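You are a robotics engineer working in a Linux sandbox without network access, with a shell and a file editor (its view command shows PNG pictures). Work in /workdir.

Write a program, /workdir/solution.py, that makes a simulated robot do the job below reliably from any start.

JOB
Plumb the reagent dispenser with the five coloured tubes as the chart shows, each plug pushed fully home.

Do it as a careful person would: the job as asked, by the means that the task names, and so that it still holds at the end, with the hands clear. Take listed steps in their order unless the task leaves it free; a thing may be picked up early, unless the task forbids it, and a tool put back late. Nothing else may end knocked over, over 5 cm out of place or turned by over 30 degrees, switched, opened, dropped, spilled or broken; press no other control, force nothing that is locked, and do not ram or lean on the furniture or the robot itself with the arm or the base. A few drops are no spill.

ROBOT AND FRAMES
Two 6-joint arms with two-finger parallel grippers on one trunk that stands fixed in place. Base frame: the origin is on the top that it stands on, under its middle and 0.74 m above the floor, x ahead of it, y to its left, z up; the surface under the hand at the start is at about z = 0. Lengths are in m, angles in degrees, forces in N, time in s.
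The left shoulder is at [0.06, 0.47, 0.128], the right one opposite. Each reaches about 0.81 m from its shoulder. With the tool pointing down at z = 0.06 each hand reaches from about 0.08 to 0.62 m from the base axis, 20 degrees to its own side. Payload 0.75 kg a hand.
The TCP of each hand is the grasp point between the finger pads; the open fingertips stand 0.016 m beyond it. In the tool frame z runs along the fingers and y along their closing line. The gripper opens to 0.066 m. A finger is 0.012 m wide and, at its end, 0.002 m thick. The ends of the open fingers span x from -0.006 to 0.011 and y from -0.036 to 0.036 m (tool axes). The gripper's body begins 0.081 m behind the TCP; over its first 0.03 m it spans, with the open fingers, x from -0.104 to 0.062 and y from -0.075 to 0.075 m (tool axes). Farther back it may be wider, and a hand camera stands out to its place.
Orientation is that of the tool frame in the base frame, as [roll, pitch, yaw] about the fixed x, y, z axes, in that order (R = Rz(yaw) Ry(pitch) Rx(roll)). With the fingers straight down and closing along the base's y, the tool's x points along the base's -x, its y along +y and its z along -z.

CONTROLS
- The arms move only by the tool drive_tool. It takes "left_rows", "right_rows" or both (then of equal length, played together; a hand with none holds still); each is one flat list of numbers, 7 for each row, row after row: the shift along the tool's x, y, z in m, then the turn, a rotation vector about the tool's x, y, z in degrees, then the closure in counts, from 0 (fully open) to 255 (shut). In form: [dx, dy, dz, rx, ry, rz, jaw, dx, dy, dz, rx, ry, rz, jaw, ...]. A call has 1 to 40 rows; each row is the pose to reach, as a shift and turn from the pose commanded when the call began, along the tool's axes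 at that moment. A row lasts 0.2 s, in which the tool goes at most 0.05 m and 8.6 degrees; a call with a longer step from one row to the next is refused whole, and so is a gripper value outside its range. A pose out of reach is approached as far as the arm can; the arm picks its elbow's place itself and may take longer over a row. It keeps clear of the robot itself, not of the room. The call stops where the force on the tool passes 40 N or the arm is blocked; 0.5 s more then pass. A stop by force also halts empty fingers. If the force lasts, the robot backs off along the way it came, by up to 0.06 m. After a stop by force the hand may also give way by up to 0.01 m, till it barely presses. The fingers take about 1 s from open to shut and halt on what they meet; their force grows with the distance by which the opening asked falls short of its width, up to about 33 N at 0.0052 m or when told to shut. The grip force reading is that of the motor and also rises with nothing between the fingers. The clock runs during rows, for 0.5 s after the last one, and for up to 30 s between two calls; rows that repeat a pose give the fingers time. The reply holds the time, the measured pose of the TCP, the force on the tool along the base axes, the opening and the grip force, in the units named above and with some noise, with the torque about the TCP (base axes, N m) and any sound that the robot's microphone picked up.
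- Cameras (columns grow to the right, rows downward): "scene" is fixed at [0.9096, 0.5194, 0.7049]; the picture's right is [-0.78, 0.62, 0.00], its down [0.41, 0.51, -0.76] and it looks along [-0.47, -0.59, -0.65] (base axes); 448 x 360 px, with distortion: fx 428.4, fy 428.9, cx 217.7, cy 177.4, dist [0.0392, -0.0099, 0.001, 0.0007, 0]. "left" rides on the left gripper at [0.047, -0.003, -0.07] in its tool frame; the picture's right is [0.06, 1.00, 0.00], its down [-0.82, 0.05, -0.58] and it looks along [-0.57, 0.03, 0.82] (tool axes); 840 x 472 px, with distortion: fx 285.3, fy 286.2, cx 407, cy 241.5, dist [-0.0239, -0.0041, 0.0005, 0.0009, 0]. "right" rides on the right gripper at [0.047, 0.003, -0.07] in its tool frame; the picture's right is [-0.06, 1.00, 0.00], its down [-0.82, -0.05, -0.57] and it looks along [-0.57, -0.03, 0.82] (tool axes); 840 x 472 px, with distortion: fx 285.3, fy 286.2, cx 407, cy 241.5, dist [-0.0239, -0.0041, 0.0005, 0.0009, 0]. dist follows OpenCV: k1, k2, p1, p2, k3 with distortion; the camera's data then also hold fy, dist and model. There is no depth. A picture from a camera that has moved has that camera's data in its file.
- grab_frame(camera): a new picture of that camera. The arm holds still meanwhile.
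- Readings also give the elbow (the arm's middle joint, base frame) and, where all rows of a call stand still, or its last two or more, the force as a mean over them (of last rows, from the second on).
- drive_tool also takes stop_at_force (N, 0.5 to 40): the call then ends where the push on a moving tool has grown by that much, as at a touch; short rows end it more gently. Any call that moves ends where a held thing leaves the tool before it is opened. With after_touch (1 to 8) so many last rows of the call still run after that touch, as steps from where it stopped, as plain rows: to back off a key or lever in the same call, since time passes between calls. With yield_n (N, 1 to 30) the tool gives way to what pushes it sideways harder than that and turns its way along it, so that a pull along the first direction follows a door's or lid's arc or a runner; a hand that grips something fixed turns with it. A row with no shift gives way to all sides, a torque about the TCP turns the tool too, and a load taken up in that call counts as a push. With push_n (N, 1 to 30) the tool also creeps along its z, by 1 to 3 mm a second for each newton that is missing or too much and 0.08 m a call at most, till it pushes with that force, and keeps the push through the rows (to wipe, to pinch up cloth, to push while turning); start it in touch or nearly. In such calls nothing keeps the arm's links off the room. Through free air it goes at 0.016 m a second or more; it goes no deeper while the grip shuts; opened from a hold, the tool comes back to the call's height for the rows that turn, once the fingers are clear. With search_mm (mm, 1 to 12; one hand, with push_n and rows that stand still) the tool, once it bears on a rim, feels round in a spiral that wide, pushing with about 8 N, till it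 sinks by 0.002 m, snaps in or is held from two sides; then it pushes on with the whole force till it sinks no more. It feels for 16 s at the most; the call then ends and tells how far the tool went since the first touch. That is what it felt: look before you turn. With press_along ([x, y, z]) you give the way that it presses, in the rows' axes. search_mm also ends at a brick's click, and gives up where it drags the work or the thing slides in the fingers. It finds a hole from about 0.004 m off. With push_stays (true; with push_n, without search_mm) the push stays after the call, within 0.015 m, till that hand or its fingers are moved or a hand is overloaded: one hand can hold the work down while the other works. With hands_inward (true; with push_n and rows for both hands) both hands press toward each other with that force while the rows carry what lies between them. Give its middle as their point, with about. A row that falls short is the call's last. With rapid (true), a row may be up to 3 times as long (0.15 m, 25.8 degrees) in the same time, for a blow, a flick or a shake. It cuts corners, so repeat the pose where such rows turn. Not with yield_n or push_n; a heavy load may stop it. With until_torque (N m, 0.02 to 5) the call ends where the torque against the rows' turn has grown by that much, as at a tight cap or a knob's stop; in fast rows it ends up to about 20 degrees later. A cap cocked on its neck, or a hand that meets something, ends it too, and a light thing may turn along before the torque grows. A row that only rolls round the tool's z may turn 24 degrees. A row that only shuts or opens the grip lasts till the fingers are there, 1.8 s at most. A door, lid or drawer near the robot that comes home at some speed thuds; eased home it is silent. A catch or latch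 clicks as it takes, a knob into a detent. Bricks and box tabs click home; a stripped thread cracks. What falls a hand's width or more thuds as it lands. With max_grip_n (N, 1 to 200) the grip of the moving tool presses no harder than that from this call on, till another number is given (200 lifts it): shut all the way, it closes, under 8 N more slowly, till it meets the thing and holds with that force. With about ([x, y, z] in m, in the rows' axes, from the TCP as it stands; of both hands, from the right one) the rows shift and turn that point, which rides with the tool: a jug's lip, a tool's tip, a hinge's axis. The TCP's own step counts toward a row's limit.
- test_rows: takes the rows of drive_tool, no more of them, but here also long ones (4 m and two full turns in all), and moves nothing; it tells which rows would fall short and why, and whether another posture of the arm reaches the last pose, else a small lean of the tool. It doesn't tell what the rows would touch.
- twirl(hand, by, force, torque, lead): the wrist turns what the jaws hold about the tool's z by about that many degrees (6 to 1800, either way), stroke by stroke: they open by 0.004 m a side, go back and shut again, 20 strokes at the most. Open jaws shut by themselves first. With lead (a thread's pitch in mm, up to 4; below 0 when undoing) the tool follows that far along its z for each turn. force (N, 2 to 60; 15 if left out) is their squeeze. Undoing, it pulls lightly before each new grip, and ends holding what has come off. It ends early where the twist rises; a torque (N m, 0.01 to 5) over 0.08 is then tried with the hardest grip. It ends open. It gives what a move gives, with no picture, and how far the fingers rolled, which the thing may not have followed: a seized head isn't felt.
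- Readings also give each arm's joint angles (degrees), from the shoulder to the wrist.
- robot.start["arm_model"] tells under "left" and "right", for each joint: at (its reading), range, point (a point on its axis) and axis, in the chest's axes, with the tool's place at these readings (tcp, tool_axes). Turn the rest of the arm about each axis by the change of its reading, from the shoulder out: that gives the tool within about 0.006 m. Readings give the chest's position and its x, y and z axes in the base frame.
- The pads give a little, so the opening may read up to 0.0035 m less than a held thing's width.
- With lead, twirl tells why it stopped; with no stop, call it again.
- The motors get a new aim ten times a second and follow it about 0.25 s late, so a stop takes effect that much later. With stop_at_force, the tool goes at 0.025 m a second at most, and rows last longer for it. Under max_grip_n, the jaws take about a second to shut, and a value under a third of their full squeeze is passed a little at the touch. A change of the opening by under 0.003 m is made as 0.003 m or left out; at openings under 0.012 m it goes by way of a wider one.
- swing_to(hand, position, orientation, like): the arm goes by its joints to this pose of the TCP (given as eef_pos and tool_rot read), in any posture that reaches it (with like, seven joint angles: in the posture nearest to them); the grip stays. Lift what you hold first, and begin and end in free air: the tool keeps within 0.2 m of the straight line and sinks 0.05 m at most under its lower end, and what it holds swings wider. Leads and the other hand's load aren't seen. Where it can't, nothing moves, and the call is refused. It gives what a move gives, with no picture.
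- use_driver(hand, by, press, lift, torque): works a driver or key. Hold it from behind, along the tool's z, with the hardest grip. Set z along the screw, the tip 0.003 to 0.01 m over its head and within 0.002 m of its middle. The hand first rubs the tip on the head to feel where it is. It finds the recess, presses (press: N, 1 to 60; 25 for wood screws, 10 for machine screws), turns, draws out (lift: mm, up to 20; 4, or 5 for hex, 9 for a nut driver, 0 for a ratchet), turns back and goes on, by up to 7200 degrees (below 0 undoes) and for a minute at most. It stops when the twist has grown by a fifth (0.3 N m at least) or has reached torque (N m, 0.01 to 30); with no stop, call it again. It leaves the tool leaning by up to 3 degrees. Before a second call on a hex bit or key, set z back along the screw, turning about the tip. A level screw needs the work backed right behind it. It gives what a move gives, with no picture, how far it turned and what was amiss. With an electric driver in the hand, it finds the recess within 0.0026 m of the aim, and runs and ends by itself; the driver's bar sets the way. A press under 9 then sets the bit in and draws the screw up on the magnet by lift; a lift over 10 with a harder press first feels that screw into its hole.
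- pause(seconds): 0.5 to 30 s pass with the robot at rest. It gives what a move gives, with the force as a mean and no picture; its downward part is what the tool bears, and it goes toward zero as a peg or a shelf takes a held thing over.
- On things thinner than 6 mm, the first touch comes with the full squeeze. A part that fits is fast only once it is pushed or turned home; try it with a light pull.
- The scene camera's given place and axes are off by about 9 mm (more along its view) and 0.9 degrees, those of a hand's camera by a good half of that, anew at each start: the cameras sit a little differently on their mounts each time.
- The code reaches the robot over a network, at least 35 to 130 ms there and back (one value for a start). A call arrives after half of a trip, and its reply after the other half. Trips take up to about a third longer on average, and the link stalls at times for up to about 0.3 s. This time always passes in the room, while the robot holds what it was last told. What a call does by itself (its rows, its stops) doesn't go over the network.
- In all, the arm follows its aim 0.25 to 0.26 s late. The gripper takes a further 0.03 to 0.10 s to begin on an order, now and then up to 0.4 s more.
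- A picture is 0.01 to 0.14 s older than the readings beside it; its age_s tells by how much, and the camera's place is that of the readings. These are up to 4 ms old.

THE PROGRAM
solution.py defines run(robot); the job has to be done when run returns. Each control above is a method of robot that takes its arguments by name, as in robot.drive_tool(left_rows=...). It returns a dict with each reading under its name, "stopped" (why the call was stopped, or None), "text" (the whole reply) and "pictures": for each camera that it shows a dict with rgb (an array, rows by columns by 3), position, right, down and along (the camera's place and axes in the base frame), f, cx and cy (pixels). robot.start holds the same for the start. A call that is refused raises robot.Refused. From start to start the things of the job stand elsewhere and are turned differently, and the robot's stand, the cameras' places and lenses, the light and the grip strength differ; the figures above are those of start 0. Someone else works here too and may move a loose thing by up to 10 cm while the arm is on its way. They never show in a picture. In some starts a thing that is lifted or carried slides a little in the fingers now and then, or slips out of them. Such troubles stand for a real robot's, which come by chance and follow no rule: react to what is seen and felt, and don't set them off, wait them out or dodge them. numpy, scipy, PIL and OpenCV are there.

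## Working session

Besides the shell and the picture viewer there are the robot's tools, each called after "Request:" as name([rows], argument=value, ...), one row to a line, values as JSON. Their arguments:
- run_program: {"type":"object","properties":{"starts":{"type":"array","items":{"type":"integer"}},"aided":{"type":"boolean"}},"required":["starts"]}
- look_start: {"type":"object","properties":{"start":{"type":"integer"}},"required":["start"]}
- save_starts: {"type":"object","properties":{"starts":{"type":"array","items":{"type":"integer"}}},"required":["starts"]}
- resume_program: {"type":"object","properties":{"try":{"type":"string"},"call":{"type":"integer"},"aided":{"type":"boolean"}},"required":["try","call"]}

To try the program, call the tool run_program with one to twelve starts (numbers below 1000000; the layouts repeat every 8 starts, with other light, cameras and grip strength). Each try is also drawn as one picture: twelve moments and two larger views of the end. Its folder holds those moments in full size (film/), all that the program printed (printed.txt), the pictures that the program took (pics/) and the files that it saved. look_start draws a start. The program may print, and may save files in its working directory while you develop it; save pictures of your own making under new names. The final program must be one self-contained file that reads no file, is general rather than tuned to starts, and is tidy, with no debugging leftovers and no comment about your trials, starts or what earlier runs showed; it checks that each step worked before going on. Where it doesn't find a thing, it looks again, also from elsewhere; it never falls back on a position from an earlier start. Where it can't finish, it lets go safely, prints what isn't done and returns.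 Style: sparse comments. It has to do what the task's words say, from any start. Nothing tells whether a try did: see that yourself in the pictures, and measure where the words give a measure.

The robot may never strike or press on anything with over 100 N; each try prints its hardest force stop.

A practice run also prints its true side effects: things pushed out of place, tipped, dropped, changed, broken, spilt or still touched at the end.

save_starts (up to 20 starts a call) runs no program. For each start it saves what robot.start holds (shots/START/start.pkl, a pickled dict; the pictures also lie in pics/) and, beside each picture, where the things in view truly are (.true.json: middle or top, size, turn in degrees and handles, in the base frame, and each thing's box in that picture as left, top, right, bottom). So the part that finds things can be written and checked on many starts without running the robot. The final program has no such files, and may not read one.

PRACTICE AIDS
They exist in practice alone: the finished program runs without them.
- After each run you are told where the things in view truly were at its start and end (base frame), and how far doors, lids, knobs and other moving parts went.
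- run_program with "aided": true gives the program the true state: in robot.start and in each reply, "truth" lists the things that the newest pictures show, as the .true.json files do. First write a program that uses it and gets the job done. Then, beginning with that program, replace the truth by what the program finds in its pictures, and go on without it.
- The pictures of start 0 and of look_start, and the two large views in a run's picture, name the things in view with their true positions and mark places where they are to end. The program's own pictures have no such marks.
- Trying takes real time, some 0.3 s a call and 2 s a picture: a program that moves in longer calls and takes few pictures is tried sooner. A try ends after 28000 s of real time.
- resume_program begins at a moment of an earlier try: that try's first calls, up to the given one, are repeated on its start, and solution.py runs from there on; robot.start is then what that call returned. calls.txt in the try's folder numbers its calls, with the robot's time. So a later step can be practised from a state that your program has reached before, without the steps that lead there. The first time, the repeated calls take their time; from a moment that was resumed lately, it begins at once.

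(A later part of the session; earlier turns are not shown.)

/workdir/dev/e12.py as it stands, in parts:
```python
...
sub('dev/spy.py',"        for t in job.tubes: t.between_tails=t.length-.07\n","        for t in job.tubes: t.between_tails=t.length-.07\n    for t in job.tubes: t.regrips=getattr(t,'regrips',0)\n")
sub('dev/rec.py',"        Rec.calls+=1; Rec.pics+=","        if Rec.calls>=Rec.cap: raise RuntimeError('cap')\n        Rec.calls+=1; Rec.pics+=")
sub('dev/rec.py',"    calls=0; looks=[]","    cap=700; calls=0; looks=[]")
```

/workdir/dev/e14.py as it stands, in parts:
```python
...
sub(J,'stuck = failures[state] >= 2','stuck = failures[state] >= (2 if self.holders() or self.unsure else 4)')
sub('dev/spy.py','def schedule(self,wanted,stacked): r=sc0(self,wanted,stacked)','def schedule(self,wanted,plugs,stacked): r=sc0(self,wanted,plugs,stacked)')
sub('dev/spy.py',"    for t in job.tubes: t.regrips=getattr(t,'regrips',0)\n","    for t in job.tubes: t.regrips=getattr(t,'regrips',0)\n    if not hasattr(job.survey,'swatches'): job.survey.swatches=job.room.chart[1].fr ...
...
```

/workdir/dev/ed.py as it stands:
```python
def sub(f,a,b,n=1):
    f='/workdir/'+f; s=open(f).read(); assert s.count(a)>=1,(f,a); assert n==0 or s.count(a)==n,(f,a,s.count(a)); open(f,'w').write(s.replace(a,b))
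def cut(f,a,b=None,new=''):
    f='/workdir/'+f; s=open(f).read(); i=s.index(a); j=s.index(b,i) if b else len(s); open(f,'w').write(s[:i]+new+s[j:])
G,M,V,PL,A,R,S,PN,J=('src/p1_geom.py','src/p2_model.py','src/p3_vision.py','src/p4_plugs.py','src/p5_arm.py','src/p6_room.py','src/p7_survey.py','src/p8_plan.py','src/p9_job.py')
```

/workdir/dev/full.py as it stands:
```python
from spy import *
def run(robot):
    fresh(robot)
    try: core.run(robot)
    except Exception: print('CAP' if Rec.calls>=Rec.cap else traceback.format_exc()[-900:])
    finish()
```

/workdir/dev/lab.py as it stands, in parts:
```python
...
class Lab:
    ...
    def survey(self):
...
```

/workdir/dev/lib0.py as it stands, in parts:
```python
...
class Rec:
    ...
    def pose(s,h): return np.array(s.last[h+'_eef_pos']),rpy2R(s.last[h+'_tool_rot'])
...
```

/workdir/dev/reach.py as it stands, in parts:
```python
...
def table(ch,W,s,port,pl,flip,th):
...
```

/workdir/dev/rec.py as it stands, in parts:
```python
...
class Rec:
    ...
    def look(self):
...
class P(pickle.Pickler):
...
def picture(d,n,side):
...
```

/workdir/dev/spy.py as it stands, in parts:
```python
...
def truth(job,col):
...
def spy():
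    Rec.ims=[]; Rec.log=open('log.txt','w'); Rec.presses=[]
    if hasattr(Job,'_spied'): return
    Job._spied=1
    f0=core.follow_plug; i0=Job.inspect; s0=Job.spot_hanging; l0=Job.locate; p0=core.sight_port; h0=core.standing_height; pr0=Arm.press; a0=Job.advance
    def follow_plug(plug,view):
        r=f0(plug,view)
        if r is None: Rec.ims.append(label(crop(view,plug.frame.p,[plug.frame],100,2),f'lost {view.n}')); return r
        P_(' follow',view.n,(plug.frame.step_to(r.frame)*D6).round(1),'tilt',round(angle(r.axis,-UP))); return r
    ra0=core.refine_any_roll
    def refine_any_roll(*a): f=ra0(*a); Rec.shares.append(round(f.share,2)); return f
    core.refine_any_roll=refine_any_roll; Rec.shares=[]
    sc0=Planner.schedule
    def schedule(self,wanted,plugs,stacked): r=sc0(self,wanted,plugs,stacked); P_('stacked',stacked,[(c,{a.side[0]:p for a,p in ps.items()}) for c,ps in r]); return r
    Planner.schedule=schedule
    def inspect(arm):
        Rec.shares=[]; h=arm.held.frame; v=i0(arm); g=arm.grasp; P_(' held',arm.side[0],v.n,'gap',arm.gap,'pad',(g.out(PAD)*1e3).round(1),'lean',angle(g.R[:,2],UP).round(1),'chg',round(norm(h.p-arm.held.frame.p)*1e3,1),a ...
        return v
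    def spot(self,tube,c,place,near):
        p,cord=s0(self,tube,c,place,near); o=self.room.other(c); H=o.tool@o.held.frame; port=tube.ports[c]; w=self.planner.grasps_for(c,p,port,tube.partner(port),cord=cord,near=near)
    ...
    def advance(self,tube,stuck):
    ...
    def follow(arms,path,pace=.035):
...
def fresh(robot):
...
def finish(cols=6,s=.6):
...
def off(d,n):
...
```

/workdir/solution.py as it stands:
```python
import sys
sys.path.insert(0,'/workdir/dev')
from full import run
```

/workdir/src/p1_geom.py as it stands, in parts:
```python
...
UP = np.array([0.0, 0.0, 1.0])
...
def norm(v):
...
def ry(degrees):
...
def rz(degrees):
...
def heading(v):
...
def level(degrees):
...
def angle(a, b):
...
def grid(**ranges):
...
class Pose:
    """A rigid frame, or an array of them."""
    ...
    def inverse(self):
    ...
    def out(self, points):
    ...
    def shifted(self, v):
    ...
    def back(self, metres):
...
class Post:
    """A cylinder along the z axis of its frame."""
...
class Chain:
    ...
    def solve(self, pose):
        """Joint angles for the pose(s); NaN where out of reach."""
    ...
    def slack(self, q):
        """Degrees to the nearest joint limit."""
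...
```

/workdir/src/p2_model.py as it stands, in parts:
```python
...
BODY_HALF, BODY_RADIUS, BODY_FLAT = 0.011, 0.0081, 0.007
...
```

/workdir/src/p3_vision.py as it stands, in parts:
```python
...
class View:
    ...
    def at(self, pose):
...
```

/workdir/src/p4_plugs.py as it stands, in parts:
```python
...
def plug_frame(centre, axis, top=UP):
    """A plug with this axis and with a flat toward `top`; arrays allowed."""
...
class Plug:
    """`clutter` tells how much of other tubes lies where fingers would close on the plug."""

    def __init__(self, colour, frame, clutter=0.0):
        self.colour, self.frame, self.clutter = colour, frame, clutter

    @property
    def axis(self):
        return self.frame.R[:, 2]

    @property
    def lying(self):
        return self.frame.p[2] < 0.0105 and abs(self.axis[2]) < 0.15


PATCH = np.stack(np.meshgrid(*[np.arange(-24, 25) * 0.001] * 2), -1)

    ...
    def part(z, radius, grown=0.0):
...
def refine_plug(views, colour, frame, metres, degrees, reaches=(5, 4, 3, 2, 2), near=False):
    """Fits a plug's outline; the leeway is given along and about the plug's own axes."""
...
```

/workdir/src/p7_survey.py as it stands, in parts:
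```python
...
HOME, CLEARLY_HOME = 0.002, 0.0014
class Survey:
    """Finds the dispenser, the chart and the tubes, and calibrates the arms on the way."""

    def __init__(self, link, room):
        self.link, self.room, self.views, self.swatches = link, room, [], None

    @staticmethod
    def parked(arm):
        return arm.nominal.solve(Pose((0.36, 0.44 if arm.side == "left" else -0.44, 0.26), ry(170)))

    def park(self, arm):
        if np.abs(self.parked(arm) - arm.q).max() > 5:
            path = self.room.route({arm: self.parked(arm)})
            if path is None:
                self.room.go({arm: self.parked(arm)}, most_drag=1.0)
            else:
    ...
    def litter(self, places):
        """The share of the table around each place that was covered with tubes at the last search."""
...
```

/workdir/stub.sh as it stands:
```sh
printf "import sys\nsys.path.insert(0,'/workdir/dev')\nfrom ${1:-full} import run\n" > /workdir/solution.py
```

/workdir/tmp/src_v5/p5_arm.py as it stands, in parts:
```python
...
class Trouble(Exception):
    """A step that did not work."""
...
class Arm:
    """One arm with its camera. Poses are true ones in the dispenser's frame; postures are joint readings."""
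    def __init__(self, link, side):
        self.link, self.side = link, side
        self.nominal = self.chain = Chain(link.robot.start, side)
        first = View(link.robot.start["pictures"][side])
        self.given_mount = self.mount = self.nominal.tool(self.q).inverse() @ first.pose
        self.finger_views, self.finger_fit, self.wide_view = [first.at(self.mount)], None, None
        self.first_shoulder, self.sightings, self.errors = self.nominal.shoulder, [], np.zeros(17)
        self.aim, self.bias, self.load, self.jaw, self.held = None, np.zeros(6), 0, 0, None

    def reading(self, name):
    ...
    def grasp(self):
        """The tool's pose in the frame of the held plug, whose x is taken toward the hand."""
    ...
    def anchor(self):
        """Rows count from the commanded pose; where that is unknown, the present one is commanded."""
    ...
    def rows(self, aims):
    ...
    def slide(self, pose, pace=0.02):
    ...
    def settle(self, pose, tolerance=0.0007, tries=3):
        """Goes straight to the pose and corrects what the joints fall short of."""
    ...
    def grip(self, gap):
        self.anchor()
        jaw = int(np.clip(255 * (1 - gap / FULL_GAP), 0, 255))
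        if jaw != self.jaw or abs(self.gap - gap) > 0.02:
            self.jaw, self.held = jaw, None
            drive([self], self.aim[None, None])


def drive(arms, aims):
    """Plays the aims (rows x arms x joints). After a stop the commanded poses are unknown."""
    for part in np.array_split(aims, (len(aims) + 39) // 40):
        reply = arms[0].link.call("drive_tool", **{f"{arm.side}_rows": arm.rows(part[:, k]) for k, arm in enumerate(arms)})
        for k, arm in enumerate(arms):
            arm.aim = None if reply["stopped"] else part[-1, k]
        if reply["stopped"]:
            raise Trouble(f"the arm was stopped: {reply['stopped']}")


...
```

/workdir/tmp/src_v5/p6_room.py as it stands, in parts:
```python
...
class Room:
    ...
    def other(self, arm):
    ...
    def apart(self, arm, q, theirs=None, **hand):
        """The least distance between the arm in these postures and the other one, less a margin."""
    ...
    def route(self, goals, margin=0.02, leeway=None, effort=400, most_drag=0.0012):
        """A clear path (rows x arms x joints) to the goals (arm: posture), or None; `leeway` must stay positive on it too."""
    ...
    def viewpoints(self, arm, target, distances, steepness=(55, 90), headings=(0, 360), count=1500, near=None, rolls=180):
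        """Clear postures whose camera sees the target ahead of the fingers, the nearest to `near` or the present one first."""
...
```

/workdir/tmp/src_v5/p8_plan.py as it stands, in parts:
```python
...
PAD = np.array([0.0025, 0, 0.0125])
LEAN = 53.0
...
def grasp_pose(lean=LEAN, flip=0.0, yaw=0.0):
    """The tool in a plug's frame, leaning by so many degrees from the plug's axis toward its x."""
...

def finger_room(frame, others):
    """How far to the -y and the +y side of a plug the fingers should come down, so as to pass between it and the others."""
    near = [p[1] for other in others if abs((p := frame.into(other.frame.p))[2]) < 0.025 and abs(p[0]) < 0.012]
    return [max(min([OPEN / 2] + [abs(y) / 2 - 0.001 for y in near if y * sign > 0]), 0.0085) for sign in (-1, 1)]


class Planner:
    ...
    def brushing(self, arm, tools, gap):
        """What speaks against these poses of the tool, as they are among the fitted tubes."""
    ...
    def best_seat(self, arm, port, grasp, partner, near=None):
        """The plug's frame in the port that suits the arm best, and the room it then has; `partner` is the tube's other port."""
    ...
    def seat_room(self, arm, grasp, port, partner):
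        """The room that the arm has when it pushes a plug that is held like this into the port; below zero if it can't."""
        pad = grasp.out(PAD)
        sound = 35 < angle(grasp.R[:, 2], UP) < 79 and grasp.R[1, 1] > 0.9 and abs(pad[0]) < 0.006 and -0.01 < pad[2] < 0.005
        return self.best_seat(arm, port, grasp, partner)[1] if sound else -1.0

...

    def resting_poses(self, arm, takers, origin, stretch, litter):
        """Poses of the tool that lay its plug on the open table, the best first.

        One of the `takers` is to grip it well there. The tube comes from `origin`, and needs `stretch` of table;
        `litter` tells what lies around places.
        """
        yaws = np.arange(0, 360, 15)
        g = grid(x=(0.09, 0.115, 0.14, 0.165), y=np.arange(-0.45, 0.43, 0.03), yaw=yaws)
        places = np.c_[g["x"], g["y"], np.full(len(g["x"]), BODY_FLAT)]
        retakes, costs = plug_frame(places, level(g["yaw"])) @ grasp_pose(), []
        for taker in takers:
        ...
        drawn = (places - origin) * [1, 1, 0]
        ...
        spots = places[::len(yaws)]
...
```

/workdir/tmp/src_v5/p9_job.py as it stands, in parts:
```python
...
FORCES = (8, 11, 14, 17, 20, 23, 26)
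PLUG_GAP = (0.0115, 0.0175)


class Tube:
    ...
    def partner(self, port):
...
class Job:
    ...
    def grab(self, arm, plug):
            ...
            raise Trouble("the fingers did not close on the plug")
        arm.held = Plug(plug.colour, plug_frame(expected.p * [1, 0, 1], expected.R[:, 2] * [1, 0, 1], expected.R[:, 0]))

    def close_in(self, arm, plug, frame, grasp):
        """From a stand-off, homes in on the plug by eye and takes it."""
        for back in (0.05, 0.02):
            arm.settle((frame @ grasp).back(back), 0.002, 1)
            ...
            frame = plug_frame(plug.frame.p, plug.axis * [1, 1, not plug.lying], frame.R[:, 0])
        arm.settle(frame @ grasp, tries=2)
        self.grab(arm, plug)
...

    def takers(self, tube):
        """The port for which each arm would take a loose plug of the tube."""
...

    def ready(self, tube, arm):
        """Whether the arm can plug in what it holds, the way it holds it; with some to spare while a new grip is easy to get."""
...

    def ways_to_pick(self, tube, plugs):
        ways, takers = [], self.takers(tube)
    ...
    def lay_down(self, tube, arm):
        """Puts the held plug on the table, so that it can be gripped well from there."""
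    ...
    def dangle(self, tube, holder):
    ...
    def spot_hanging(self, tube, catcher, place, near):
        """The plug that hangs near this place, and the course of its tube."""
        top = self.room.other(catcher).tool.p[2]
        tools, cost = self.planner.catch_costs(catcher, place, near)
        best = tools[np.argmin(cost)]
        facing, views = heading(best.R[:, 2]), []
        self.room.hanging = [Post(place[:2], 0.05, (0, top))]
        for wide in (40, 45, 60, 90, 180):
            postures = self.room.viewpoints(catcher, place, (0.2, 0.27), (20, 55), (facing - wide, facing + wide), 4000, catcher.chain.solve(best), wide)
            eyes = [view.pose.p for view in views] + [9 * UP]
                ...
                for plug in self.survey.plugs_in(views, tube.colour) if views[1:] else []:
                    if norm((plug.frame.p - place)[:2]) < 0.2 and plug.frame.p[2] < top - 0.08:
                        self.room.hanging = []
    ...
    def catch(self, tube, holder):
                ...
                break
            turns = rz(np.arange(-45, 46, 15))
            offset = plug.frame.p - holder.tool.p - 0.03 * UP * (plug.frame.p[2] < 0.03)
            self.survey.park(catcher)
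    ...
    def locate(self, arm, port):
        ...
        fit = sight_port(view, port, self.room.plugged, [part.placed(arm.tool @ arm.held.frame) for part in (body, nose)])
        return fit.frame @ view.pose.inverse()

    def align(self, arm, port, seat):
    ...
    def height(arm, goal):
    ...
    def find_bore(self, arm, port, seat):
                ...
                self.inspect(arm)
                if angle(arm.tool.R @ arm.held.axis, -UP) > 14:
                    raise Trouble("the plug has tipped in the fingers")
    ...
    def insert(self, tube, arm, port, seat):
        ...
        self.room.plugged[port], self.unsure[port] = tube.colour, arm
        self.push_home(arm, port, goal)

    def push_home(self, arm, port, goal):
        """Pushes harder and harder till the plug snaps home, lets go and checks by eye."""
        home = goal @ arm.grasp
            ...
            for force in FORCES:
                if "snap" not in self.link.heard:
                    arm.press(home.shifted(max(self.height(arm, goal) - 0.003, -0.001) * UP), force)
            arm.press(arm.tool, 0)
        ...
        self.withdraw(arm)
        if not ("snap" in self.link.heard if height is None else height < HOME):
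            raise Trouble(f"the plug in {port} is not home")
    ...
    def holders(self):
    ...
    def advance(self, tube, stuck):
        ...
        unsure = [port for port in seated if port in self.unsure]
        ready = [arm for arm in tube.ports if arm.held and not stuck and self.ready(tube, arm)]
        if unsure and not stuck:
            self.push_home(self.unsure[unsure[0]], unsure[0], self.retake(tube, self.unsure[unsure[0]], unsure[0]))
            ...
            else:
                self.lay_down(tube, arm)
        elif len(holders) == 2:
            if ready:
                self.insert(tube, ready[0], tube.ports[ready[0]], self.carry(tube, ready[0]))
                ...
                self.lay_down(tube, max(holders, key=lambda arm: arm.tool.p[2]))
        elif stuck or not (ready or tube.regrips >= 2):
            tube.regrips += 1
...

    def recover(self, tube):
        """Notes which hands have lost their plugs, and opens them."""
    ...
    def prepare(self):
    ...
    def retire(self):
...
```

```bash
cd /workdir/dev; python - <<'E'
from ed import *
# arm: options, leans
sub(A,'self.aim, self.bias, self.load, self.jaw, self.held = None, np.zeros(6), 0, 0, None','self.aim, self.bias, self.load, self.jaw, self.held, self.leans = None, np.zeros(6), 0, 0, None, []')
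sub(A,'''def drive(arms, aims):''','''def drive(arms, aims, **options):''')
sub(A,'''arm.rows(part[:, k]) for k, arm in enumerate(arms)})''','''arm.rows(part[:, k]) for k, arm in enumerate(arms)}, **options)''')
sub(A,'''            drive([self], self.aim[None, None])
''','''            drive([self], self.aim[None, None])

    def limit_grip(self, force):
        self.anchor()
        drive([self], np.tile(self.aim, (3, 1, 1)), max_grip_n=force)
''')
sub(PL,'''    @property
    def lying(self):''','''    @property
    def lean(self):
        """For a held plug, the angle from the fingers to its nose, toward the camera."""
        return np.degrees(np.arctan2(self.axis[0], self.axis[2]))

    def tipped(self, lean, pivot):
        return Plug(self.colour, Pose(pivot, ry(lean - self.lean)) @ self.frame.shifted(-pivot))

    @property
    def lying(self):''')
sub(J,'''expected.R[:, 0]))
''','''expected.R[:, 0]))
        arm.leans = [arm.held.lean]
''')
cut(J,'        for back in (0.05, 0.02):','        arm.settle(frame @ grasp, tries=2)','''        for back in (0.05, 0.02, 0.02, 0.02, 0.02):
            arm.settle((frame @ grasp).back(back), 0.002, 1)
            before, plug = plug, follow_plug(plug, arm.look())
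            if plug is None or (plug.lying and (norm(plug.frame.p - before.frame.p) > 0.009 or angle(plug.axis, before.axis) > 20)):
                raise Trouble("the plug is no longer where it was")
            frame = plug_frame(plug.frame.p, plug.axis * [1, 1, not plug.lying], frame.R[:, 0])
            if back < 0.03 and norm(plug.frame.p - before.frame.p) < 0.004:
                break
''')
cut(J,'    def inspect(arm):','    def takers','''    def inspect(arm, *guesses):
        """Measures how the plug sits in the fingers, unless it is hidden; returns the picture."""
        view, colour = arm.look(), arm.held.colour
        if arm.gap < PLUG_GAP[0]:
            raise Trouble("the plug slipped out of the fingers")
        own = view.at(arm.mount)
        own.mask = np.zeros_like(view.mask)
        fit = max((fit_held(own, plug) for plug in (arm.held, *guesses)), key=lambda one: one.match)
        if fit.match > 0.37:
            # The camera sees the plug side on, so one picture can misjudge its lean.
            plug = Plug(colour, fit.frame)
            arm.leans = arm.leans[-2:] + [plug.lean]
            arm.held = Plug(colour, refine_plug([own], colour, plug.tipped(np.median(arm.leans), plug.frame.p).frame, 0.003, 1, (3, 2, 2), True).frame)
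        return view

''')
cut(J,'    def ready(self','    def ways_to_pick','''    def ready(self, tube, arm, well=False):
        """Whether the arm can plug in what it holds, the way it holds it; `well` asks for about as good a grip as any."""
        port = self.takers(tube).get(arm)
        if port is None:
            return False
        spare, best = (self.planner.seat_room(arm, grasp, port, tube.partner(port)) for grasp in (arm.grasp, grasp_pose()))
        return spare > -0.001 and (not well or (41 < arm.held.lean < 68 and spare > min(0.003, best - 0.003)))

''')
sub(J,'''    @staticmethod
    def let_go(arm):''','''    def true_up(self, tube, arm):
        """Rights the plug in the loosened fingers by rolling it flat onto the table."""
        reins, before = self.reins(tube, arm), arm.held
        lean = np.clip(LEAN, before.lean - 45, before.lean + 45)
        tips = np.radians(np.linspace(before.lean - lean, 0, 6))[:, None]
        options = self.planner.truing_poses(arm, lean, self.survey.litter)
        for tool, ahead in itertools.islice((o for o in options if not reins or reins({arm: arm.chain.solve(o[0])}) > 0.015), 8):
            arc = 0.022 * np.abs(np.sin(tips)) * UP - 0.035 * (1 - np.cos(tips)) * np.sign(tips[0]) * ahead - 0.001 * UP
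            sweep = arm.chain.solve(Pose(tool.p + np.vstack([arc[0] + 0.025 * UP, arc]), [tool.R] * 7))
            path = self.room.route({arm: sweep[0]}, leeway=reins, effort=150) if arm.chain.slack(sweep).min() > 0 else None
            if path is not None:
                break
        else:
            raise Trouble("no room to right the plug")
        follow([arm], path, 0.025)
        follow([arm], sweep[1:2, None], 0.01)
        arm.limit_grip(LOOSE)
        try:
            follow([arm], sweep[2:, None], 0.004)
            arm.settle(tool.shifted(-0.001 * UP), tries=2)
        finally:
            arm.limit_grip(200)
        arm.held, arm.leans, tube.place = before.tipped(lean, PAD), [], tool.p
        arm.slide(arm.tool.back(0.02).shifted(0.02 * UP))
        self.inspect(arm, before, before.tipped((lean + before.lean) / 2, PAD))

    def regrip(self, tube, arm):
        tube.regrips += 1
        if arm in self.takers(tube) and well_placed(arm.grasp) and tube.regrips % 4:
            self.true_up(tube, arm)
        else:
            self.lay_down(tube, arm)

    @staticmethod
    def let_go(arm):''')
sub(J,'PLUG_GAP = (0.0115, 0.0175)','PLUG_GAP = (0.0115, 0.0175)\nLOOSE = 6')
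sub(PN,'''def finger_room(''','''def well_placed(grasp):
    """Whether the pads are on the plug's body, with the camera on the side of its nose."""
    pad = grasp.out(PAD)
    return grasp.R[1, 1] > 0.9 and abs(pad[0]) < 0.006 and -0.01 < pad[2] < 0.005


def finger_room(''')
cut(PN,'        pad = grasp.out(PAD)\n        sound','        return self.best_seat(arm, port, grasp, partner)[1]','''        sound = 35 < angle(grasp.R[:, 2], UP) < 79 and well_placed(grasp)
''')
sub(PN,'''    def resting_poses(''','''    def truing_poses(self, arm, lean, litter):
        """Poses in which the tool would grip a plug on the open table with this lean, each with that plug's axis; the best first."""
        yaws = np.arange(0, 360, 15)
        g = grid(x=np.arange(0.085, 0.19, 0.02), y=np.arange(-0.45, 0.43, 0.03), yaw=yaws)
        places, axes = np.c_[g["x"], g["y"], np.full(len(g["x"]), BODY_FLAT)], level(g["yaw"])
        tools = plug_frame(places, axes) @ grasp_pose(lean)
        ease = np.minimum(self.ease(arm, tools, 0.015), self.ease(arm, tools.shifted(0.04 * UP - 0.01 * axes), 0.015))
        able = np.nonzero(ease > 0.002)[0]
        q = arm.chain.solve(tools[able])
        cost = (norm(places - arm.tool.p) / 0.1 + 20 * litter(places[::len(yaws)]).repeat(len(yaws)) + 5 * np.exp(-ease.clip(0) / 0.004))[able]
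        cost += norm(q - arm.q) / 100 + self.brushing(arm, tools[able], 0.015) + 100 * (self.room.apart(arm, q) < 0.01)
        return [(tools[k], axes[k]) for k in able[np.argsort(cost)]]

    def resting_poses(''')
# hanging
cut(J,'        top = self.room.other(catcher).tool.p[2]','        tools, cost = self.planner.catch_costs','''        top = self.room.other(catcher).tool.p
''')
sub(J,'Post(place[:2], 0.05, (0, top))]','Post(place[:2], 0.05, (0, top[2]))]')
sub(J,'''        for wide in (40, 45, 60, 90, 180):
            postures = self.room.viewpoints(catcher, place, ''','''        for wide, rise in ((40, 0), (45, 0), (60, 0), (90, 0.08), (180, 0.08)):
            postures = self.room.viewpoints(catcher, place + rise * UP, ''')
sub(J,'if norm((plug.frame.p - place)[:2]) < 0.2 and plug.frame.p[2] < top - 0.08:','if norm(plug.frame.p - top) < tube.length + 0.04 and plug.frame.p[2] < top[2] - 0.08:')
sub(J,'''            turns = rz(np.arange(-45, 46, 15))
''','''            if norm((plug.frame.p - holder.tool.p)[:2]) > 0.12:
                raise Trouble("the hanging tube has caught on something")
            turns = rz(np.arange(-45, 46, 15))
''')
# pushing home
sub(J,'        self.push_home(arm, port, goal)\n\n    def push_home(self, arm, port, goal):\n        """Pushes harder and harder till the plug snaps home, lets go and checks by eye."""',
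'        self.push_home(arm, port, goal, fresh=True)\n\n    def push_home(self, arm, port, goal, fresh=False):\n        """Pushes harder and harder, lets go and checks by eye; a plug that is `fresh` in its port has to be heard to snap home."""')
sub(J,'''                if "snap" not in self.link.heard:
                    arm.press''','''                if "snap" not in self.link.heard and self.height(arm, goal) > -0.004:
                    arm.press''')
sub(J,'''        if not ("snap" in self.link.heard if height is None else height < HOME):''','''        snapped = "snap" in self.link.heard
        if not (snapped if height is None else height < HOME and (snapped or not fresh)):''')
sub(J,'        return fit.frame @ view.pose.inverse()\n','        return fit.frame @ view.pose.inverse() if fit.found > 14 else Pose()\n')
sub(J,'arm.held.axis, -UP) > 14:','arm.held.axis, -UP) > 18:')
cut(J,'        ready = [arm for arm in tube.ports','        if unsure and not stuck','''        fit, well = ([arm for arm in tube.ports if arm.held and not stuck and self.ready(tube, arm, well)] for well in (False, True))
        ready = well or (fit if len(holders) == 2 or tube.regrips > 2 else [])
''')
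sub(J,'''            else:
                self.lay_down(tube, arm)
        elif len(holders) == 2:''','''            else:
                self.regrip(tube, arm)
        elif len(holders) == 2:''')
cut(J,'        elif stuck or not (ready or tube.regrips >= 2):','    def recover','''        elif stuck:
            self.lay_down(tube, holders[0])
            tube.missed.append(tube.place + BODY_FLAT * UP)
        elif ready or tube.regrips > 4:
            self.catch(tube, holders[0])
        else:
            self.regrip(tube, holders[0])

''')
# dev
sub('dev/spy.py','def inspect(arm):\n        Rec.shares=[]; h=arm.held.frame; v=i0(arm)','def inspect(arm,*g):\n        Rec.shares=[]; h=arm.held.frame; v=i0(arm,*g)')
sub('dev/spy.py','''    ra0=core.refine_any_roll
    def refine_any_roll(*a): f=ra0(*a); Rec.shares.append(round(f.share,2)); return f
    core.refine_any_roll=refine_any_roll; Rec.shares=[]''','''    ra0=core.fit_held
    def fit_held(*a): f=ra0(*a); Rec.shares.append(f'{Plug(0,f.frame).lean:.0f}/{f.match:.2f}'); return f
    core.fit_held=fit_held; Rec.shares=[]
    lg0=Arm.limit_grip
    def limit_grip(self,force):
        lg0(self,force); P=self.tool; P_(' limit',force,'force',self.reading('finger_force'),'gap',self.gap,'pad',P.out(PAD).round(4),'hd',round(heading(P.R[:,0]+P.R[:,2])),'lean',round(angle(P.R[:,2],level(heading(P.R[:,0]+P.R[:,2])))),'F',self.reading('wrist_force'),self.held and truth(Rec.job,self.held.colour))
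    Arm.limit_grip=limit_grip''')
sub('dev/spy.py',"angle(h.R[:,2],arm.held.axis).round(1),*Rec.shares)","angle(h.R[:,2],arm.held.axis).round(1),*Rec.shares,'T',true_lean(arm))")
sub('dev/spy.py','def P_(','''def true_lean(arm):
    T=[t for t in truth(Rec.job,arm.held.colour) if norm(t[0]-arm.tool.out(PAD))<.03]
    if not T: return ''
    leans=np.arange(-180,180,1.); err=np.abs(angle(ry(leans)[...,2]@arm.tool.R.T,-UP)-T[0][2])
    return '/'.join(f'{leans[i]:.0f}' for i in range(360) if err[i]<=err[i-1] and err[i]<err[(i+1)%360])
def P_(''')
sub('dev/rec.py','cap=700','cap=800')
E
cat > e16.py <<'E'
from spy import *
def run(robot):
    fresh(robot); n=int(os.getcwd().split('start')[1])
    if n in (26,29): core.LOOSE=200
    try:
        job=Job(robot); job.prepare(); print('prepared',Rec.calls)
        for col in ('green','yellow'):
            tube=[t for t in job.tubes if t.colour==col][0]
            for k in range(5):
                try:
                    if job.holders() and job.ready(tube,job.holders()[0],True): break
                    job.advance(tube,False)
                except Trouble as e: print(e); job.recover(tube)
            if col=='green':
                a=job.holders()[0]; job.dangle(tube,a); job.inspect(a); job.lay_down(tube,a); job.retire()
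    except Exception: print(traceback.format_exc()[-900:])
    finish()
E
cd ..; sh stub.sh e16; cd dev; python - <<'E'
from spy import *
job=off('033_start21',431); a=job.holders()[0]; tube=[t for t in job.tubes if t.colour=='yellow'][0]
for lean in (53,73):
    t=time.time(); o=job.planner.truing_poses(a,lean,job.survey.litter); reins=job.reins(tube,a); print(len(o),time.time()-t)
    for tool,ax in [x for x in o if reins({a:a.chain.solve(x[0])})>.015][:4]: print(tool.p.round(3),heading(ax).round(),a.chain.solve(tool).round(),a.q.round())
E
```

```text
827 0.4958982467651367
[ 0.135 -0.246  0.015] 150.0 [ 15.  57.  46.  30. 103.  46.] [  13.   33.   81.   28.   84. -130.]
[ 0.115 -0.246  0.015] 150.0 [16. 51. 57. 29. 98. 44.] [  13.   33.   81.   28.   84. -130.]
[ 0.133 -0.248  0.015] 135.0 [13. 49. 61. 34. 91. 54.] [  13.   33.   81.   28.   84. -130.]
[ 0.113 -0.248  0.015] 135.0 [14. 45. 69. 34. 87. 52.] [  13.   33.   81.   28.   84. -130.]
1159 0.37038111686706543
[ 0.147 -0.263  0.018] -105.0 [ 28.  45.  61.  -9.  85. -44.] [  13.   33.   81.   28.   84. -130.]
[ 0.129 -0.263  0.018] -120.0 [ 27.  44.  64.  -6.  86. -30.] [  13.   33.   81.   28.   84. -130.]
[ 0.165 -0.262  0.018] -90.0 [ 28.  46.  60. -12.  83. -58.] [  13.   33.   81.   28.   84. -130.]
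[ 0.149 -0.263  0.018] -120.0 [ 26.  48.  56.  -6.  90. -32.] [  13.   33.   81.   28.   84. -130.]
```

```bash
cd /workdir; ls; wc -l src/*.py dev/*.py; cat solution.py; cat dev/e16.py; cat stub.sh; cat build.py
```

```text
build.py
dev
pics
runs
shots
solution.py
src
start0
stub.sh
tmp
   316 src/p1_geom.py
    44 src/p2_model.py
   405 src/p3_vision.py
   268 src/p4_plugs.py
   213 src/p5_arm.py
   172 src/p6_room.py
   228 src/p7_survey.py
   212 src/p8_plan.py
   587 src/p9_job.py
    21 dev/ba0.py
    70 dev/ba1.py
    78 dev/ba2.py
    25 dev/cam.py
    28 dev/ch1.py
    36 dev/collect.py
     4 dev/core.py
    12 dev/draw.py
     7 dev/e1.py
    15 dev/e10.py
    95 dev/e11.py
   213 dev/e12.py
    34 dev/e13.py
   115 dev/e14.py
    41 dev/e15.py
    17 dev/e16.py
    17 dev/e2.py
    18 dev/e3.py
    20 dev/e4.py
    22 dev/e5.py
     9 dev/e6.py
     5 dev/e7.py
    27 dev/e8.py
    12 dev/e9.py
     5 dev/ed.py
    24 dev/fr2.py
    21 dev/fs.py
    43 dev/fs2.py
     6 dev/full.py
    23 dev/h0.py
    16 dev/h1.py
    34 dev/h2.py
    15 dev/h3.py
    45 dev/h4.py
    11 dev/h5.py
     7 dev/h6.py
    21 dev/h7.py
    18 dev/h8.py
    21 dev/ke.py
    21 dev/ke2.py
    49 dev/kin.py
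    63 dev/lab.py
    18 dev/lay.py
     8 dev/lg.py
    29 dev/lib0.py
    17 dev/mont.py
    18 dev/mv.py
     9 dev/pics.py
    14 dev/plot.py
     7 dev/r1.py
    22 dev/reach.py
    43 dev/rec.py
   125 dev/spy.py
    15 dev/t1.py
    12 dev/t10.py
    11 dev/t11.py
    22 dev/t12.py
     8 dev/t13.py
     8 dev/t14.py
    50 dev/t15.py
    39 dev/t16.py
    39 dev/t17.py
    50 dev/t18.py
    10 dev/t19.py
    13 dev/t2.py
    10 dev/t20.py
    12 dev/t21.py
    19 dev/t22.py
    16 dev/t23.py
    25 dev/t24.py
     5 dev/t25.py
    22 dev/t26.py
     8 dev/t27.py
     9 dev/t28.py
    11 dev/t29.py
    15 dev/t3.py
     5 dev/t30.py
    10 dev/t31.py
    17 dev/t32.py
    19 dev/t33.py
    20 dev/t34.py
    25 dev/t35.py
    17 dev/t36.py
    14 dev/t37.py
    15 dev/t38.py
    19 dev/t4.py
    16 dev/t5.py
    12 dev/t6.py
     5 dev/t7.py
    31 dev/t8.py
     8 dev/t9.py
    22 dev/tl.py
  4823 total
import sys
sys.path.insert(0,'/workdir/dev')
from e16 import run
from spy import *
def run(robot):
    fresh(robot); n=int(os.getcwd().split('start')[1])
    if n in (26,29): core.LOOSE=200
    try:
        job=Job(robot); job.prepare(); print('prepared',Rec.calls)
        for col in ('green','yellow'):
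            tube=[t for t in job.tubes if t.colour==col][0]
            for k in range(5):
                try:
                    if job.holders() and job.ready(tube,job.holders()[0],True): break
                    job.advance(tube,False)
                except Trouble as e: print(e); job.recover(tube)
            if col=='green':
                a=job.holders()[0]; job.dangle(tube,a); job.inspect(a); job.lay_down(tube,a); job.retire()
    except Exception: print(traceback.format_exc()[-900:])
    finish()
printf "import sys\nsys.path.insert(0,'/workdir/dev')\nfrom ${1:-full} import run\n" > /workdir/solution.py
import glob
s=''.join(open(f).read() for f in sorted(glob.glob('/workdir/src/p*.py')))
open('/workdir/solution.py','w').write(s)
```

```bash
cd /workdir; cat src/p8_plan.py
```

```text
# ---------------------------------------------------------------- choosing poses

PAD = np.array([0.0025, 0, 0.0125])
LEAN = 53.0
HOVER = 0.0145
OPEN = 0.029
HEADINGS = np.arange(0, 360, 5.0)


def grasp_pose(lean=LEAN, flip=0.0, yaw=0.0):
    """The tool in a plug's frame, leaning by so many degrees from the plug's axis toward its x."""
    R = rx(yaw) @ ry(-lean) @ rz(flip)
    return Pose(-0.0015 * UP - R @ PAD, R)


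def well_placed(grasp):
    """Whether the pads are on the plug's body, with the camera on the side of its nose."""
    pad = grasp.out(PAD)
    return grasp.R[1, 1] > 0.9 and abs(pad[0]) < 0.006 and -0.01 < pad[2] < 0.005


def finger_room(frame, others):
    """How far to the -y and the +y side of a plug the fingers should come down, so as to pass between it and the others."""
    near = [p[1] for other in others if abs((p := frame.into(other.frame.p))[2]) < 0.025 and abs(p[0]) < 0.012]
    return [max(min([OPEN / 2] + [abs(y) / 2 - 0.001 for y in near if y * sign > 0]), 0.0085) for sign in (-1, 1)]


class Planner:
    def __init__(self, room):
        self.room, self.arms = room, room.arms

    def ease(self, arm, tools, gap, solids=None):
        """How much room the arm has with the tool in these poses, in metres; nearness to a joint's limit counts as less."""
        q = arm.chain.solve(tools)
        ease = 0.002 * arm.chain.slack(q).clip(-10, 10)
        able = ease > 0
        if able.any():
            ease[able] = np.minimum(ease[able], self.room.free(arm, q[able], solids, gap=gap, tips=False))
        return ease

    def seat_ease(self, arm, port, grasp, solids):
        """For each of HEADINGS, the room that the arm has while it pushes a plug into the port."""
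        seats = seat_frame(port, HEADINGS) @ grasp
        return np.min([self.ease(arm, tools, 0.02, solids) for tools in (seats.shifted(-0.001 * UP), seats.shifted(0.04 * UP), seats.back(0.035))], 0)

    def brushing(self, arm, tools, gap):
        """What speaks against these poses of the tool, as they are among the fitted tubes."""
        q = arm.chain.solve(tools)
        return np.where(np.isnan(q).any(-1), 1.0, 100 * self.room.brush(arm, np.nan_to_num(q), gap=gap).sum(-1))

    def best_seat(self, arm, port, grasp, partner, near=None):
        """The plug's frame in the port that suits the arm best, and the room it then has; `partner` is the tube's other port."""
        seats = seat_frame(port, HEADINGS)
        ease = self.seat_ease(arm, port, grasp, self.room.solids(set(self.room.plugged) - {port} | {partner}))
        q = arm.chain.solve(seats @ grasp)
        cost = 6 * np.exp(-ease / 0.005) + np.exp(-arm.chain.slack(q) / 15) + 0.5 * level(HEADINGS) @ unit(mouth(partner) - mouth(port))
        tools = seats @ grasp
        cost += sum(self.brushing(arm, way, 0.02) for way in (tools, tools.shifted(0.04 * UP), tools.back(0.05), tools.back(0.1))) / 3
        eyes = (tools @ arm.mount).p + HOVER * UP
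        cost += 3 * hidden_by([stem(other)[0] for other in self.room.plugged if other != port], mouth(port), eyes)
        best = np.argmin(cost + np.nan_to_num(norm(q - (q if near is None else near))) / 200)
        return seats[best], ease[best]

    def seat_room(self, arm, grasp, port, partner):
        """The room that the arm has when it pushes a plug that is held like this into the port; below zero if it can't."""
        sound = 35 < angle(grasp.R[:, 2], UP) < 79 and well_placed(grasp)
        return self.best_seat(arm, port, grasp, partner)[1] if sound else -1.0

    def schedule(self, wanted, plugs, stacked):
        """Orders the tubes and shares out their ports so that the hands have most room: (colour, {arm: port}).

        Other things being equal, upper tubes go before lower ones and outer ones before inner ones.
        """
        bare = {(arm, port): self.seat_ease(arm, port, grasp_pose(), self.room.solids(())) for arm in self.arms for port in PORTS}
        beside = {(arm, port, other): self.seat_ease(arm, port, grasp_pose(), stem(other))
                  for arm, port in bare for other in PORTS if 0 < abs(PORTS[other][0] - PORTS[port][0]) < 0.12}

        def cost(arm, port, taken, done):
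            ease = np.min([bare[arm, port]] + [beside.get((arm, port, other), bare[arm, port]) for other in taken], 0).max()
            arches = sum(np.prod([PORTS[end][0] - PORTS[port][0] for end in wanted[colour]]) < 0 for colour in done)
            return 6 * np.exp(-ease / 0.003) + arches

        plans = {frozenset(): (0.0, [])}
        for count in range(len(COLOURS)):
            for done, (sum_so_far, steps) in [item for item in plans.items() if len(item[0]) == count]:
                taken = [port for colour in done for port in wanted[colour]]
                for colour, (a, b), flip in itertools.product(COLOURS, (self.arms, self.arms[::-1]), (1, -1)):
                    first, second = wanted[colour][::flip]
                    crossed = (a.side == "left") == (PORTS[first][0] < PORTS[second][0])
                    total = sum_so_far + cost(a, first, taken, done) + cost(b, second, taken + [first], done)
                    total += 0.5 * crossed + 2 * first.startswith("bottle") + 0.8 * sum(lower == colour and upper not in done for upper, lower in stacked)
                    total += 0.05 * count * max([0] + [abs(plug.frame.p[1]) for plug in plugs[colour]])
                    if colour not in done and total < plans.get(done | {colour}, (np.inf,))[0]:
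                        plans[done | {colour}] = (total, steps + [(colour, {a: first, b: second})])
        return plans[frozenset(COLOURS)][1]

    def grasps(self, arm, plug, others=(), cord=None, near=None):
        """The arm's ways to take the plug, the best first: cost, the plug's frame, and the tool in it."""
        if plug.lying:
            g = grid(lean=(LEAN, 47, 60, 70, 80, 90, 105, 120), flip=(0, 180), yaw=(0, -12, 12, -24, 24), roll=(0,))
        else:
            g = grid(lean=(LEAN, 47, 59, 65, 75, 90, 115), flip=(0, 180), yaw=(0,), roll=np.arange(0, 360, 10))
        frames = plug_frame(plug.frame.p, plug.axis) @ Pose(np.zeros((len(g["roll"]), 3)), rz(g["roll"]))
        grasps = grasp_pose(g["lean"], g["flip"], g["yaw"])
        tools = frames @ grasps
        ease = np.minimum(self.ease(arm, tools, 0.03), self.ease(arm, tools.back(0.05), 0.03))
        able = np.nonzero(ease > 0.001)[0]
        q = arm.chain.solve(tools[able])
        ease[able] = np.minimum(ease[able], self.room.apart(arm, q, gap=0.03))
        cost = np.abs(g["lean"] - LEAN) / 10 + g["flip"] / 60 + np.abs(g["yaw"]) / 12 + 4 * np.exp(-ease / 0.005) + 30 * plug.clutter
        cost[able] += 2 * np.exp(-self.room.free(arm, q, others, gap=0.028).clip(0) / 0.003) + norm(q - (q if near is None else near)) / 100
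        cost[able] += (self.brushing(arm, tools[able], 0.03) + self.brushing(arm, tools[able].back(0.05), 0.03)) / 2
        if cord and len(able):
            cost[able] += 6 * np.exp(-self.room.free(arm, q, [cord], gap=0.036).clip(-0.002) / 0.005)
        return [(cost[k], frames[k], grasps[k]) for k in np.argsort(cost) if ease[k] > 0.001]

    def grasps_for(self, arm, plug, port, partner, **scene):
        """Like `grasps`, with more cost for those that leave little or no room at the port."""
        ways, rooms = [], {}
        for cost, frame, grasp in self.grasps(arm, plug, **scene)[:40]:
            kind = round(angle(grasp.R[:, 2], UP) / 3), grasp.R[1, 1] > 0
            if kind not in rooms:
                rooms[kind] = self.seat_room(arm, grasp, port, partner)
            ways.append((cost + 3 * np.exp(-max(rooms[kind], 0) / 0.004), frame, grasp))
        return sorted(ways, key=lambda way: way[0])

    def catch_costs(self, arm, place, near):
        """The tool's poses for taking a plug that hangs straight down at the place, and what speaks against each."""
        tools = plug_frame(place + 0 * level(HEADINGS), 0 * level(HEADINGS) - UP, level(HEADINGS)) @ grasp_pose()
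        q = np.nan_to_num(arm.chain.solve(tools))
        cost = 6 * np.exp(-self.ease(arm, tools, 0.03).clip(-0.002) / 0.007) + norm(q - near).clip(0, 200) / 100
        cost += self.brushing(arm, tools, 0.03).clip(0, 20)
        return tools, ndimage.uniform_filter1d(cost, 5, mode="wrap")

    def hanging_holds(self, holder, rotations, offsets, middle, near):
        """Poses for the holder's tool with the places where the free plug then hangs, the best first.

        With the tool in one of the `rotations`, the free plug hangs at that one's offset from it. The other hand
        has to take it, in a posture like `near`; the tube is then to go to `middle`.
        """
        catcher = self.room.other(holder)
        g = grid(x=(0.11, 0.14, 0.17), y=np.arange(-0.24, 0.25, 0.03), z=(0.07, 0.1, 0.13, 0.17))
        places = np.c_[g["x"], g["y"], g["z"]]
        catching = np.array([self.catch_costs(catcher, place, near)[1].min() for place in places])
        catching += np.abs(g["y"] - middle[1]) / 0.15 + g["z"] / 0.2 + 0.3 * self.room.random.random(len(places))
        catching += 4 * np.exp(-self.room.thicket.distance(places[:, None] + np.arange(0, 0.2, 0.02)[:, None] * UP).min(1) / 0.025)
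        holds, bending = [], 0.8 * (1 - (rotations @ holder.held.axis)[:, 2])
        for k in np.argsort(catching)[:60]:
            tools = Pose(places[k] - offsets, rotations)
            q = holder.chain.solve(tools)
            cost = 6 * np.exp(-holder.chain.slack(q).clip(-20) / 8) + np.nan_to_num(norm(q - holder.q)) / 200 + bending
            best = np.argmin(cost)
            if holder.chain.slack(q[best]) > 0:
                holds.append((cost[best] + catching[k], tools[best], places[k]))
        return [hold[1:] for hold in sorted(holds, key=lambda hold: hold[0])]

    def waiting_postures(self, arm, port, partner, busy, tether):
        """Where the arm may wait near its port, while the other one in the `busy` postures plugs in the tube's other end."""
        seat, _ = self.best_seat(arm, port, arm.grasp, partner, arm.q)
        g = grid(x=np.arange(-0.12, 0.19, 0.03), y=np.arange(-0.15, 0.16, 0.03), z=(0.03, 0.06, 0.1, 0.14, 0.18), yaw=(0, -30, 30))
        shifts = np.c_[g["x"], g["y"], g["z"]]
        tools = Pose(seat.p + shifts, rz(g["yaw"]) @ seat.R) @ arm.grasp
        q = arm.chain.solve(tools)
        able = (self.ease(arm, tools, 0.015) > 0.015) & (norm(arm.tail(q) - seat_frame(partner, 0).out(TAIL)) < tether - 0.03)
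        q, cost = q[able], (norm(shifts) / 0.05 + np.abs(g["yaw"]) / 60)[able]
        apart = np.min([self.room.apart(arm, q, theirs) for theirs in busy], 0)
        cost += 4 * np.exp(-apart / 0.01) + 2 * self.brushing(arm, tools[able], 0.015)
        return [q[k] for k in np.argsort(cost) if apart[k] > 0.005]

    def truing_poses(self, arm, lean, litter):
        """Poses in which the tool would grip a plug on the open table with this lean, each with that plug's axis; the best first."""
        yaws = np.arange(0, 360, 15)
        g = grid(x=np.arange(0.085, 0.19, 0.02), y=np.arange(-0.45, 0.43, 0.03), yaw=yaws)
        places, axes = np.c_[g["x"], g["y"], np.full(len(g["x"]), BODY_FLAT)], level(g["yaw"])
        tools = plug_frame(places, axes) @ grasp_pose(lean)
        ease = np.minimum(self.ease(arm, tools, 0.015), self.ease(arm, tools.shifted(0.04 * UP - 0.01 * axes), 0.015))
        able = np.nonzero(ease > 0.002)[0]
        q = arm.chain.solve(tools[able])
        cost = (norm(places - arm.tool.p) / 0.1 + 20 * litter(places[::len(yaws)]).repeat(len(yaws)) + 5 * np.exp(-ease.clip(0) / 0.004))[able]
        cost += norm(q - arm.q) / 100 + self.brushing(arm, tools[able], 0.015) + 100 * (self.room.apart(arm, q) < 0.01)
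        return [(tools[k], axes[k]) for k in able[np.argsort(cost)]]

    def resting_poses(self, arm, takers, origin, stretch, litter):
        """Poses of the tool that lay its plug on the open table, the best first.

        One of the `takers` is to grip it well there. The tube comes from `origin`, and needs `stretch` of table;
        `litter` tells what lies around places.
        """
        yaws = np.arange(0, 360, 15)
        g = grid(x=(0.09, 0.115, 0.14, 0.165), y=np.arange(-0.45, 0.43, 0.03), yaw=yaws)
        places = np.c_[g["x"], g["y"], np.full(len(g["x"]), BODY_FLAT)]
        retakes, costs = plug_frame(places, level(g["yaw"])) @ grasp_pose(), []
        for taker in takers:
            ease = np.minimum(self.ease(taker, retakes, 0.03), self.ease(taker, retakes.back(0.05), 0.03))
            costs.append(12 * np.exp(-ease.clip(0) / 0.004) + self.brushing(taker, retakes, 0.03))
        cost = ndimage.uniform_filter1d(np.min(costs, 0).reshape(-1, len(yaws)), 3, mode="wrap").ravel()
        drawn = (places - origin) * [1, 1, 0]
        cost += (angle(drawn, level(g["yaw"])) / 45) ** 2 + np.maximum(stretch - norm(drawn), 0) / 0.05
        spots = places[::len(yaws)]
        curtains = np.linspace(origin * [1, 1, 0], spots, 12, axis=1)[:, :, None] + np.arange(0, 0.2, 0.03)[:, None] * UP
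        cost += (30 * litter(spots) + 2 * np.exp(-self.room.thicket.distance(curtains).min((1, 2)) / 0.02)).repeat(len(yaws))
        options = []
        for dip, rise in ((0, 0.0025), (15, 0.005), (45, 0.012)):
            tools = plug_frame(places + rise * UP, (rz(g["yaw"]) @ ry(dip))[..., 0]) @ arm.grasp
            ease = np.minimum(self.ease(arm, tools, 0.03), self.ease(arm, tools.shifted(0.03 * UP), 0.03))
            able = np.nonzero(ease > 0.002)[0]
            q = arm.chain.solve(tools[able])
            own = dip / 25 + 3 * np.exp(-ease[able] / 0.004) + norm(q - arm.q) / 150 + self.brushing(arm, tools[able], 0.03)
            options += [(total, tools[k]) for k, total, apart in zip(able, cost[able] + own, self.room.apart(arm, q)) if apart > 0.01]
        return [tool for _, tool in sorted(options, key=lambda option: option[0])]
```

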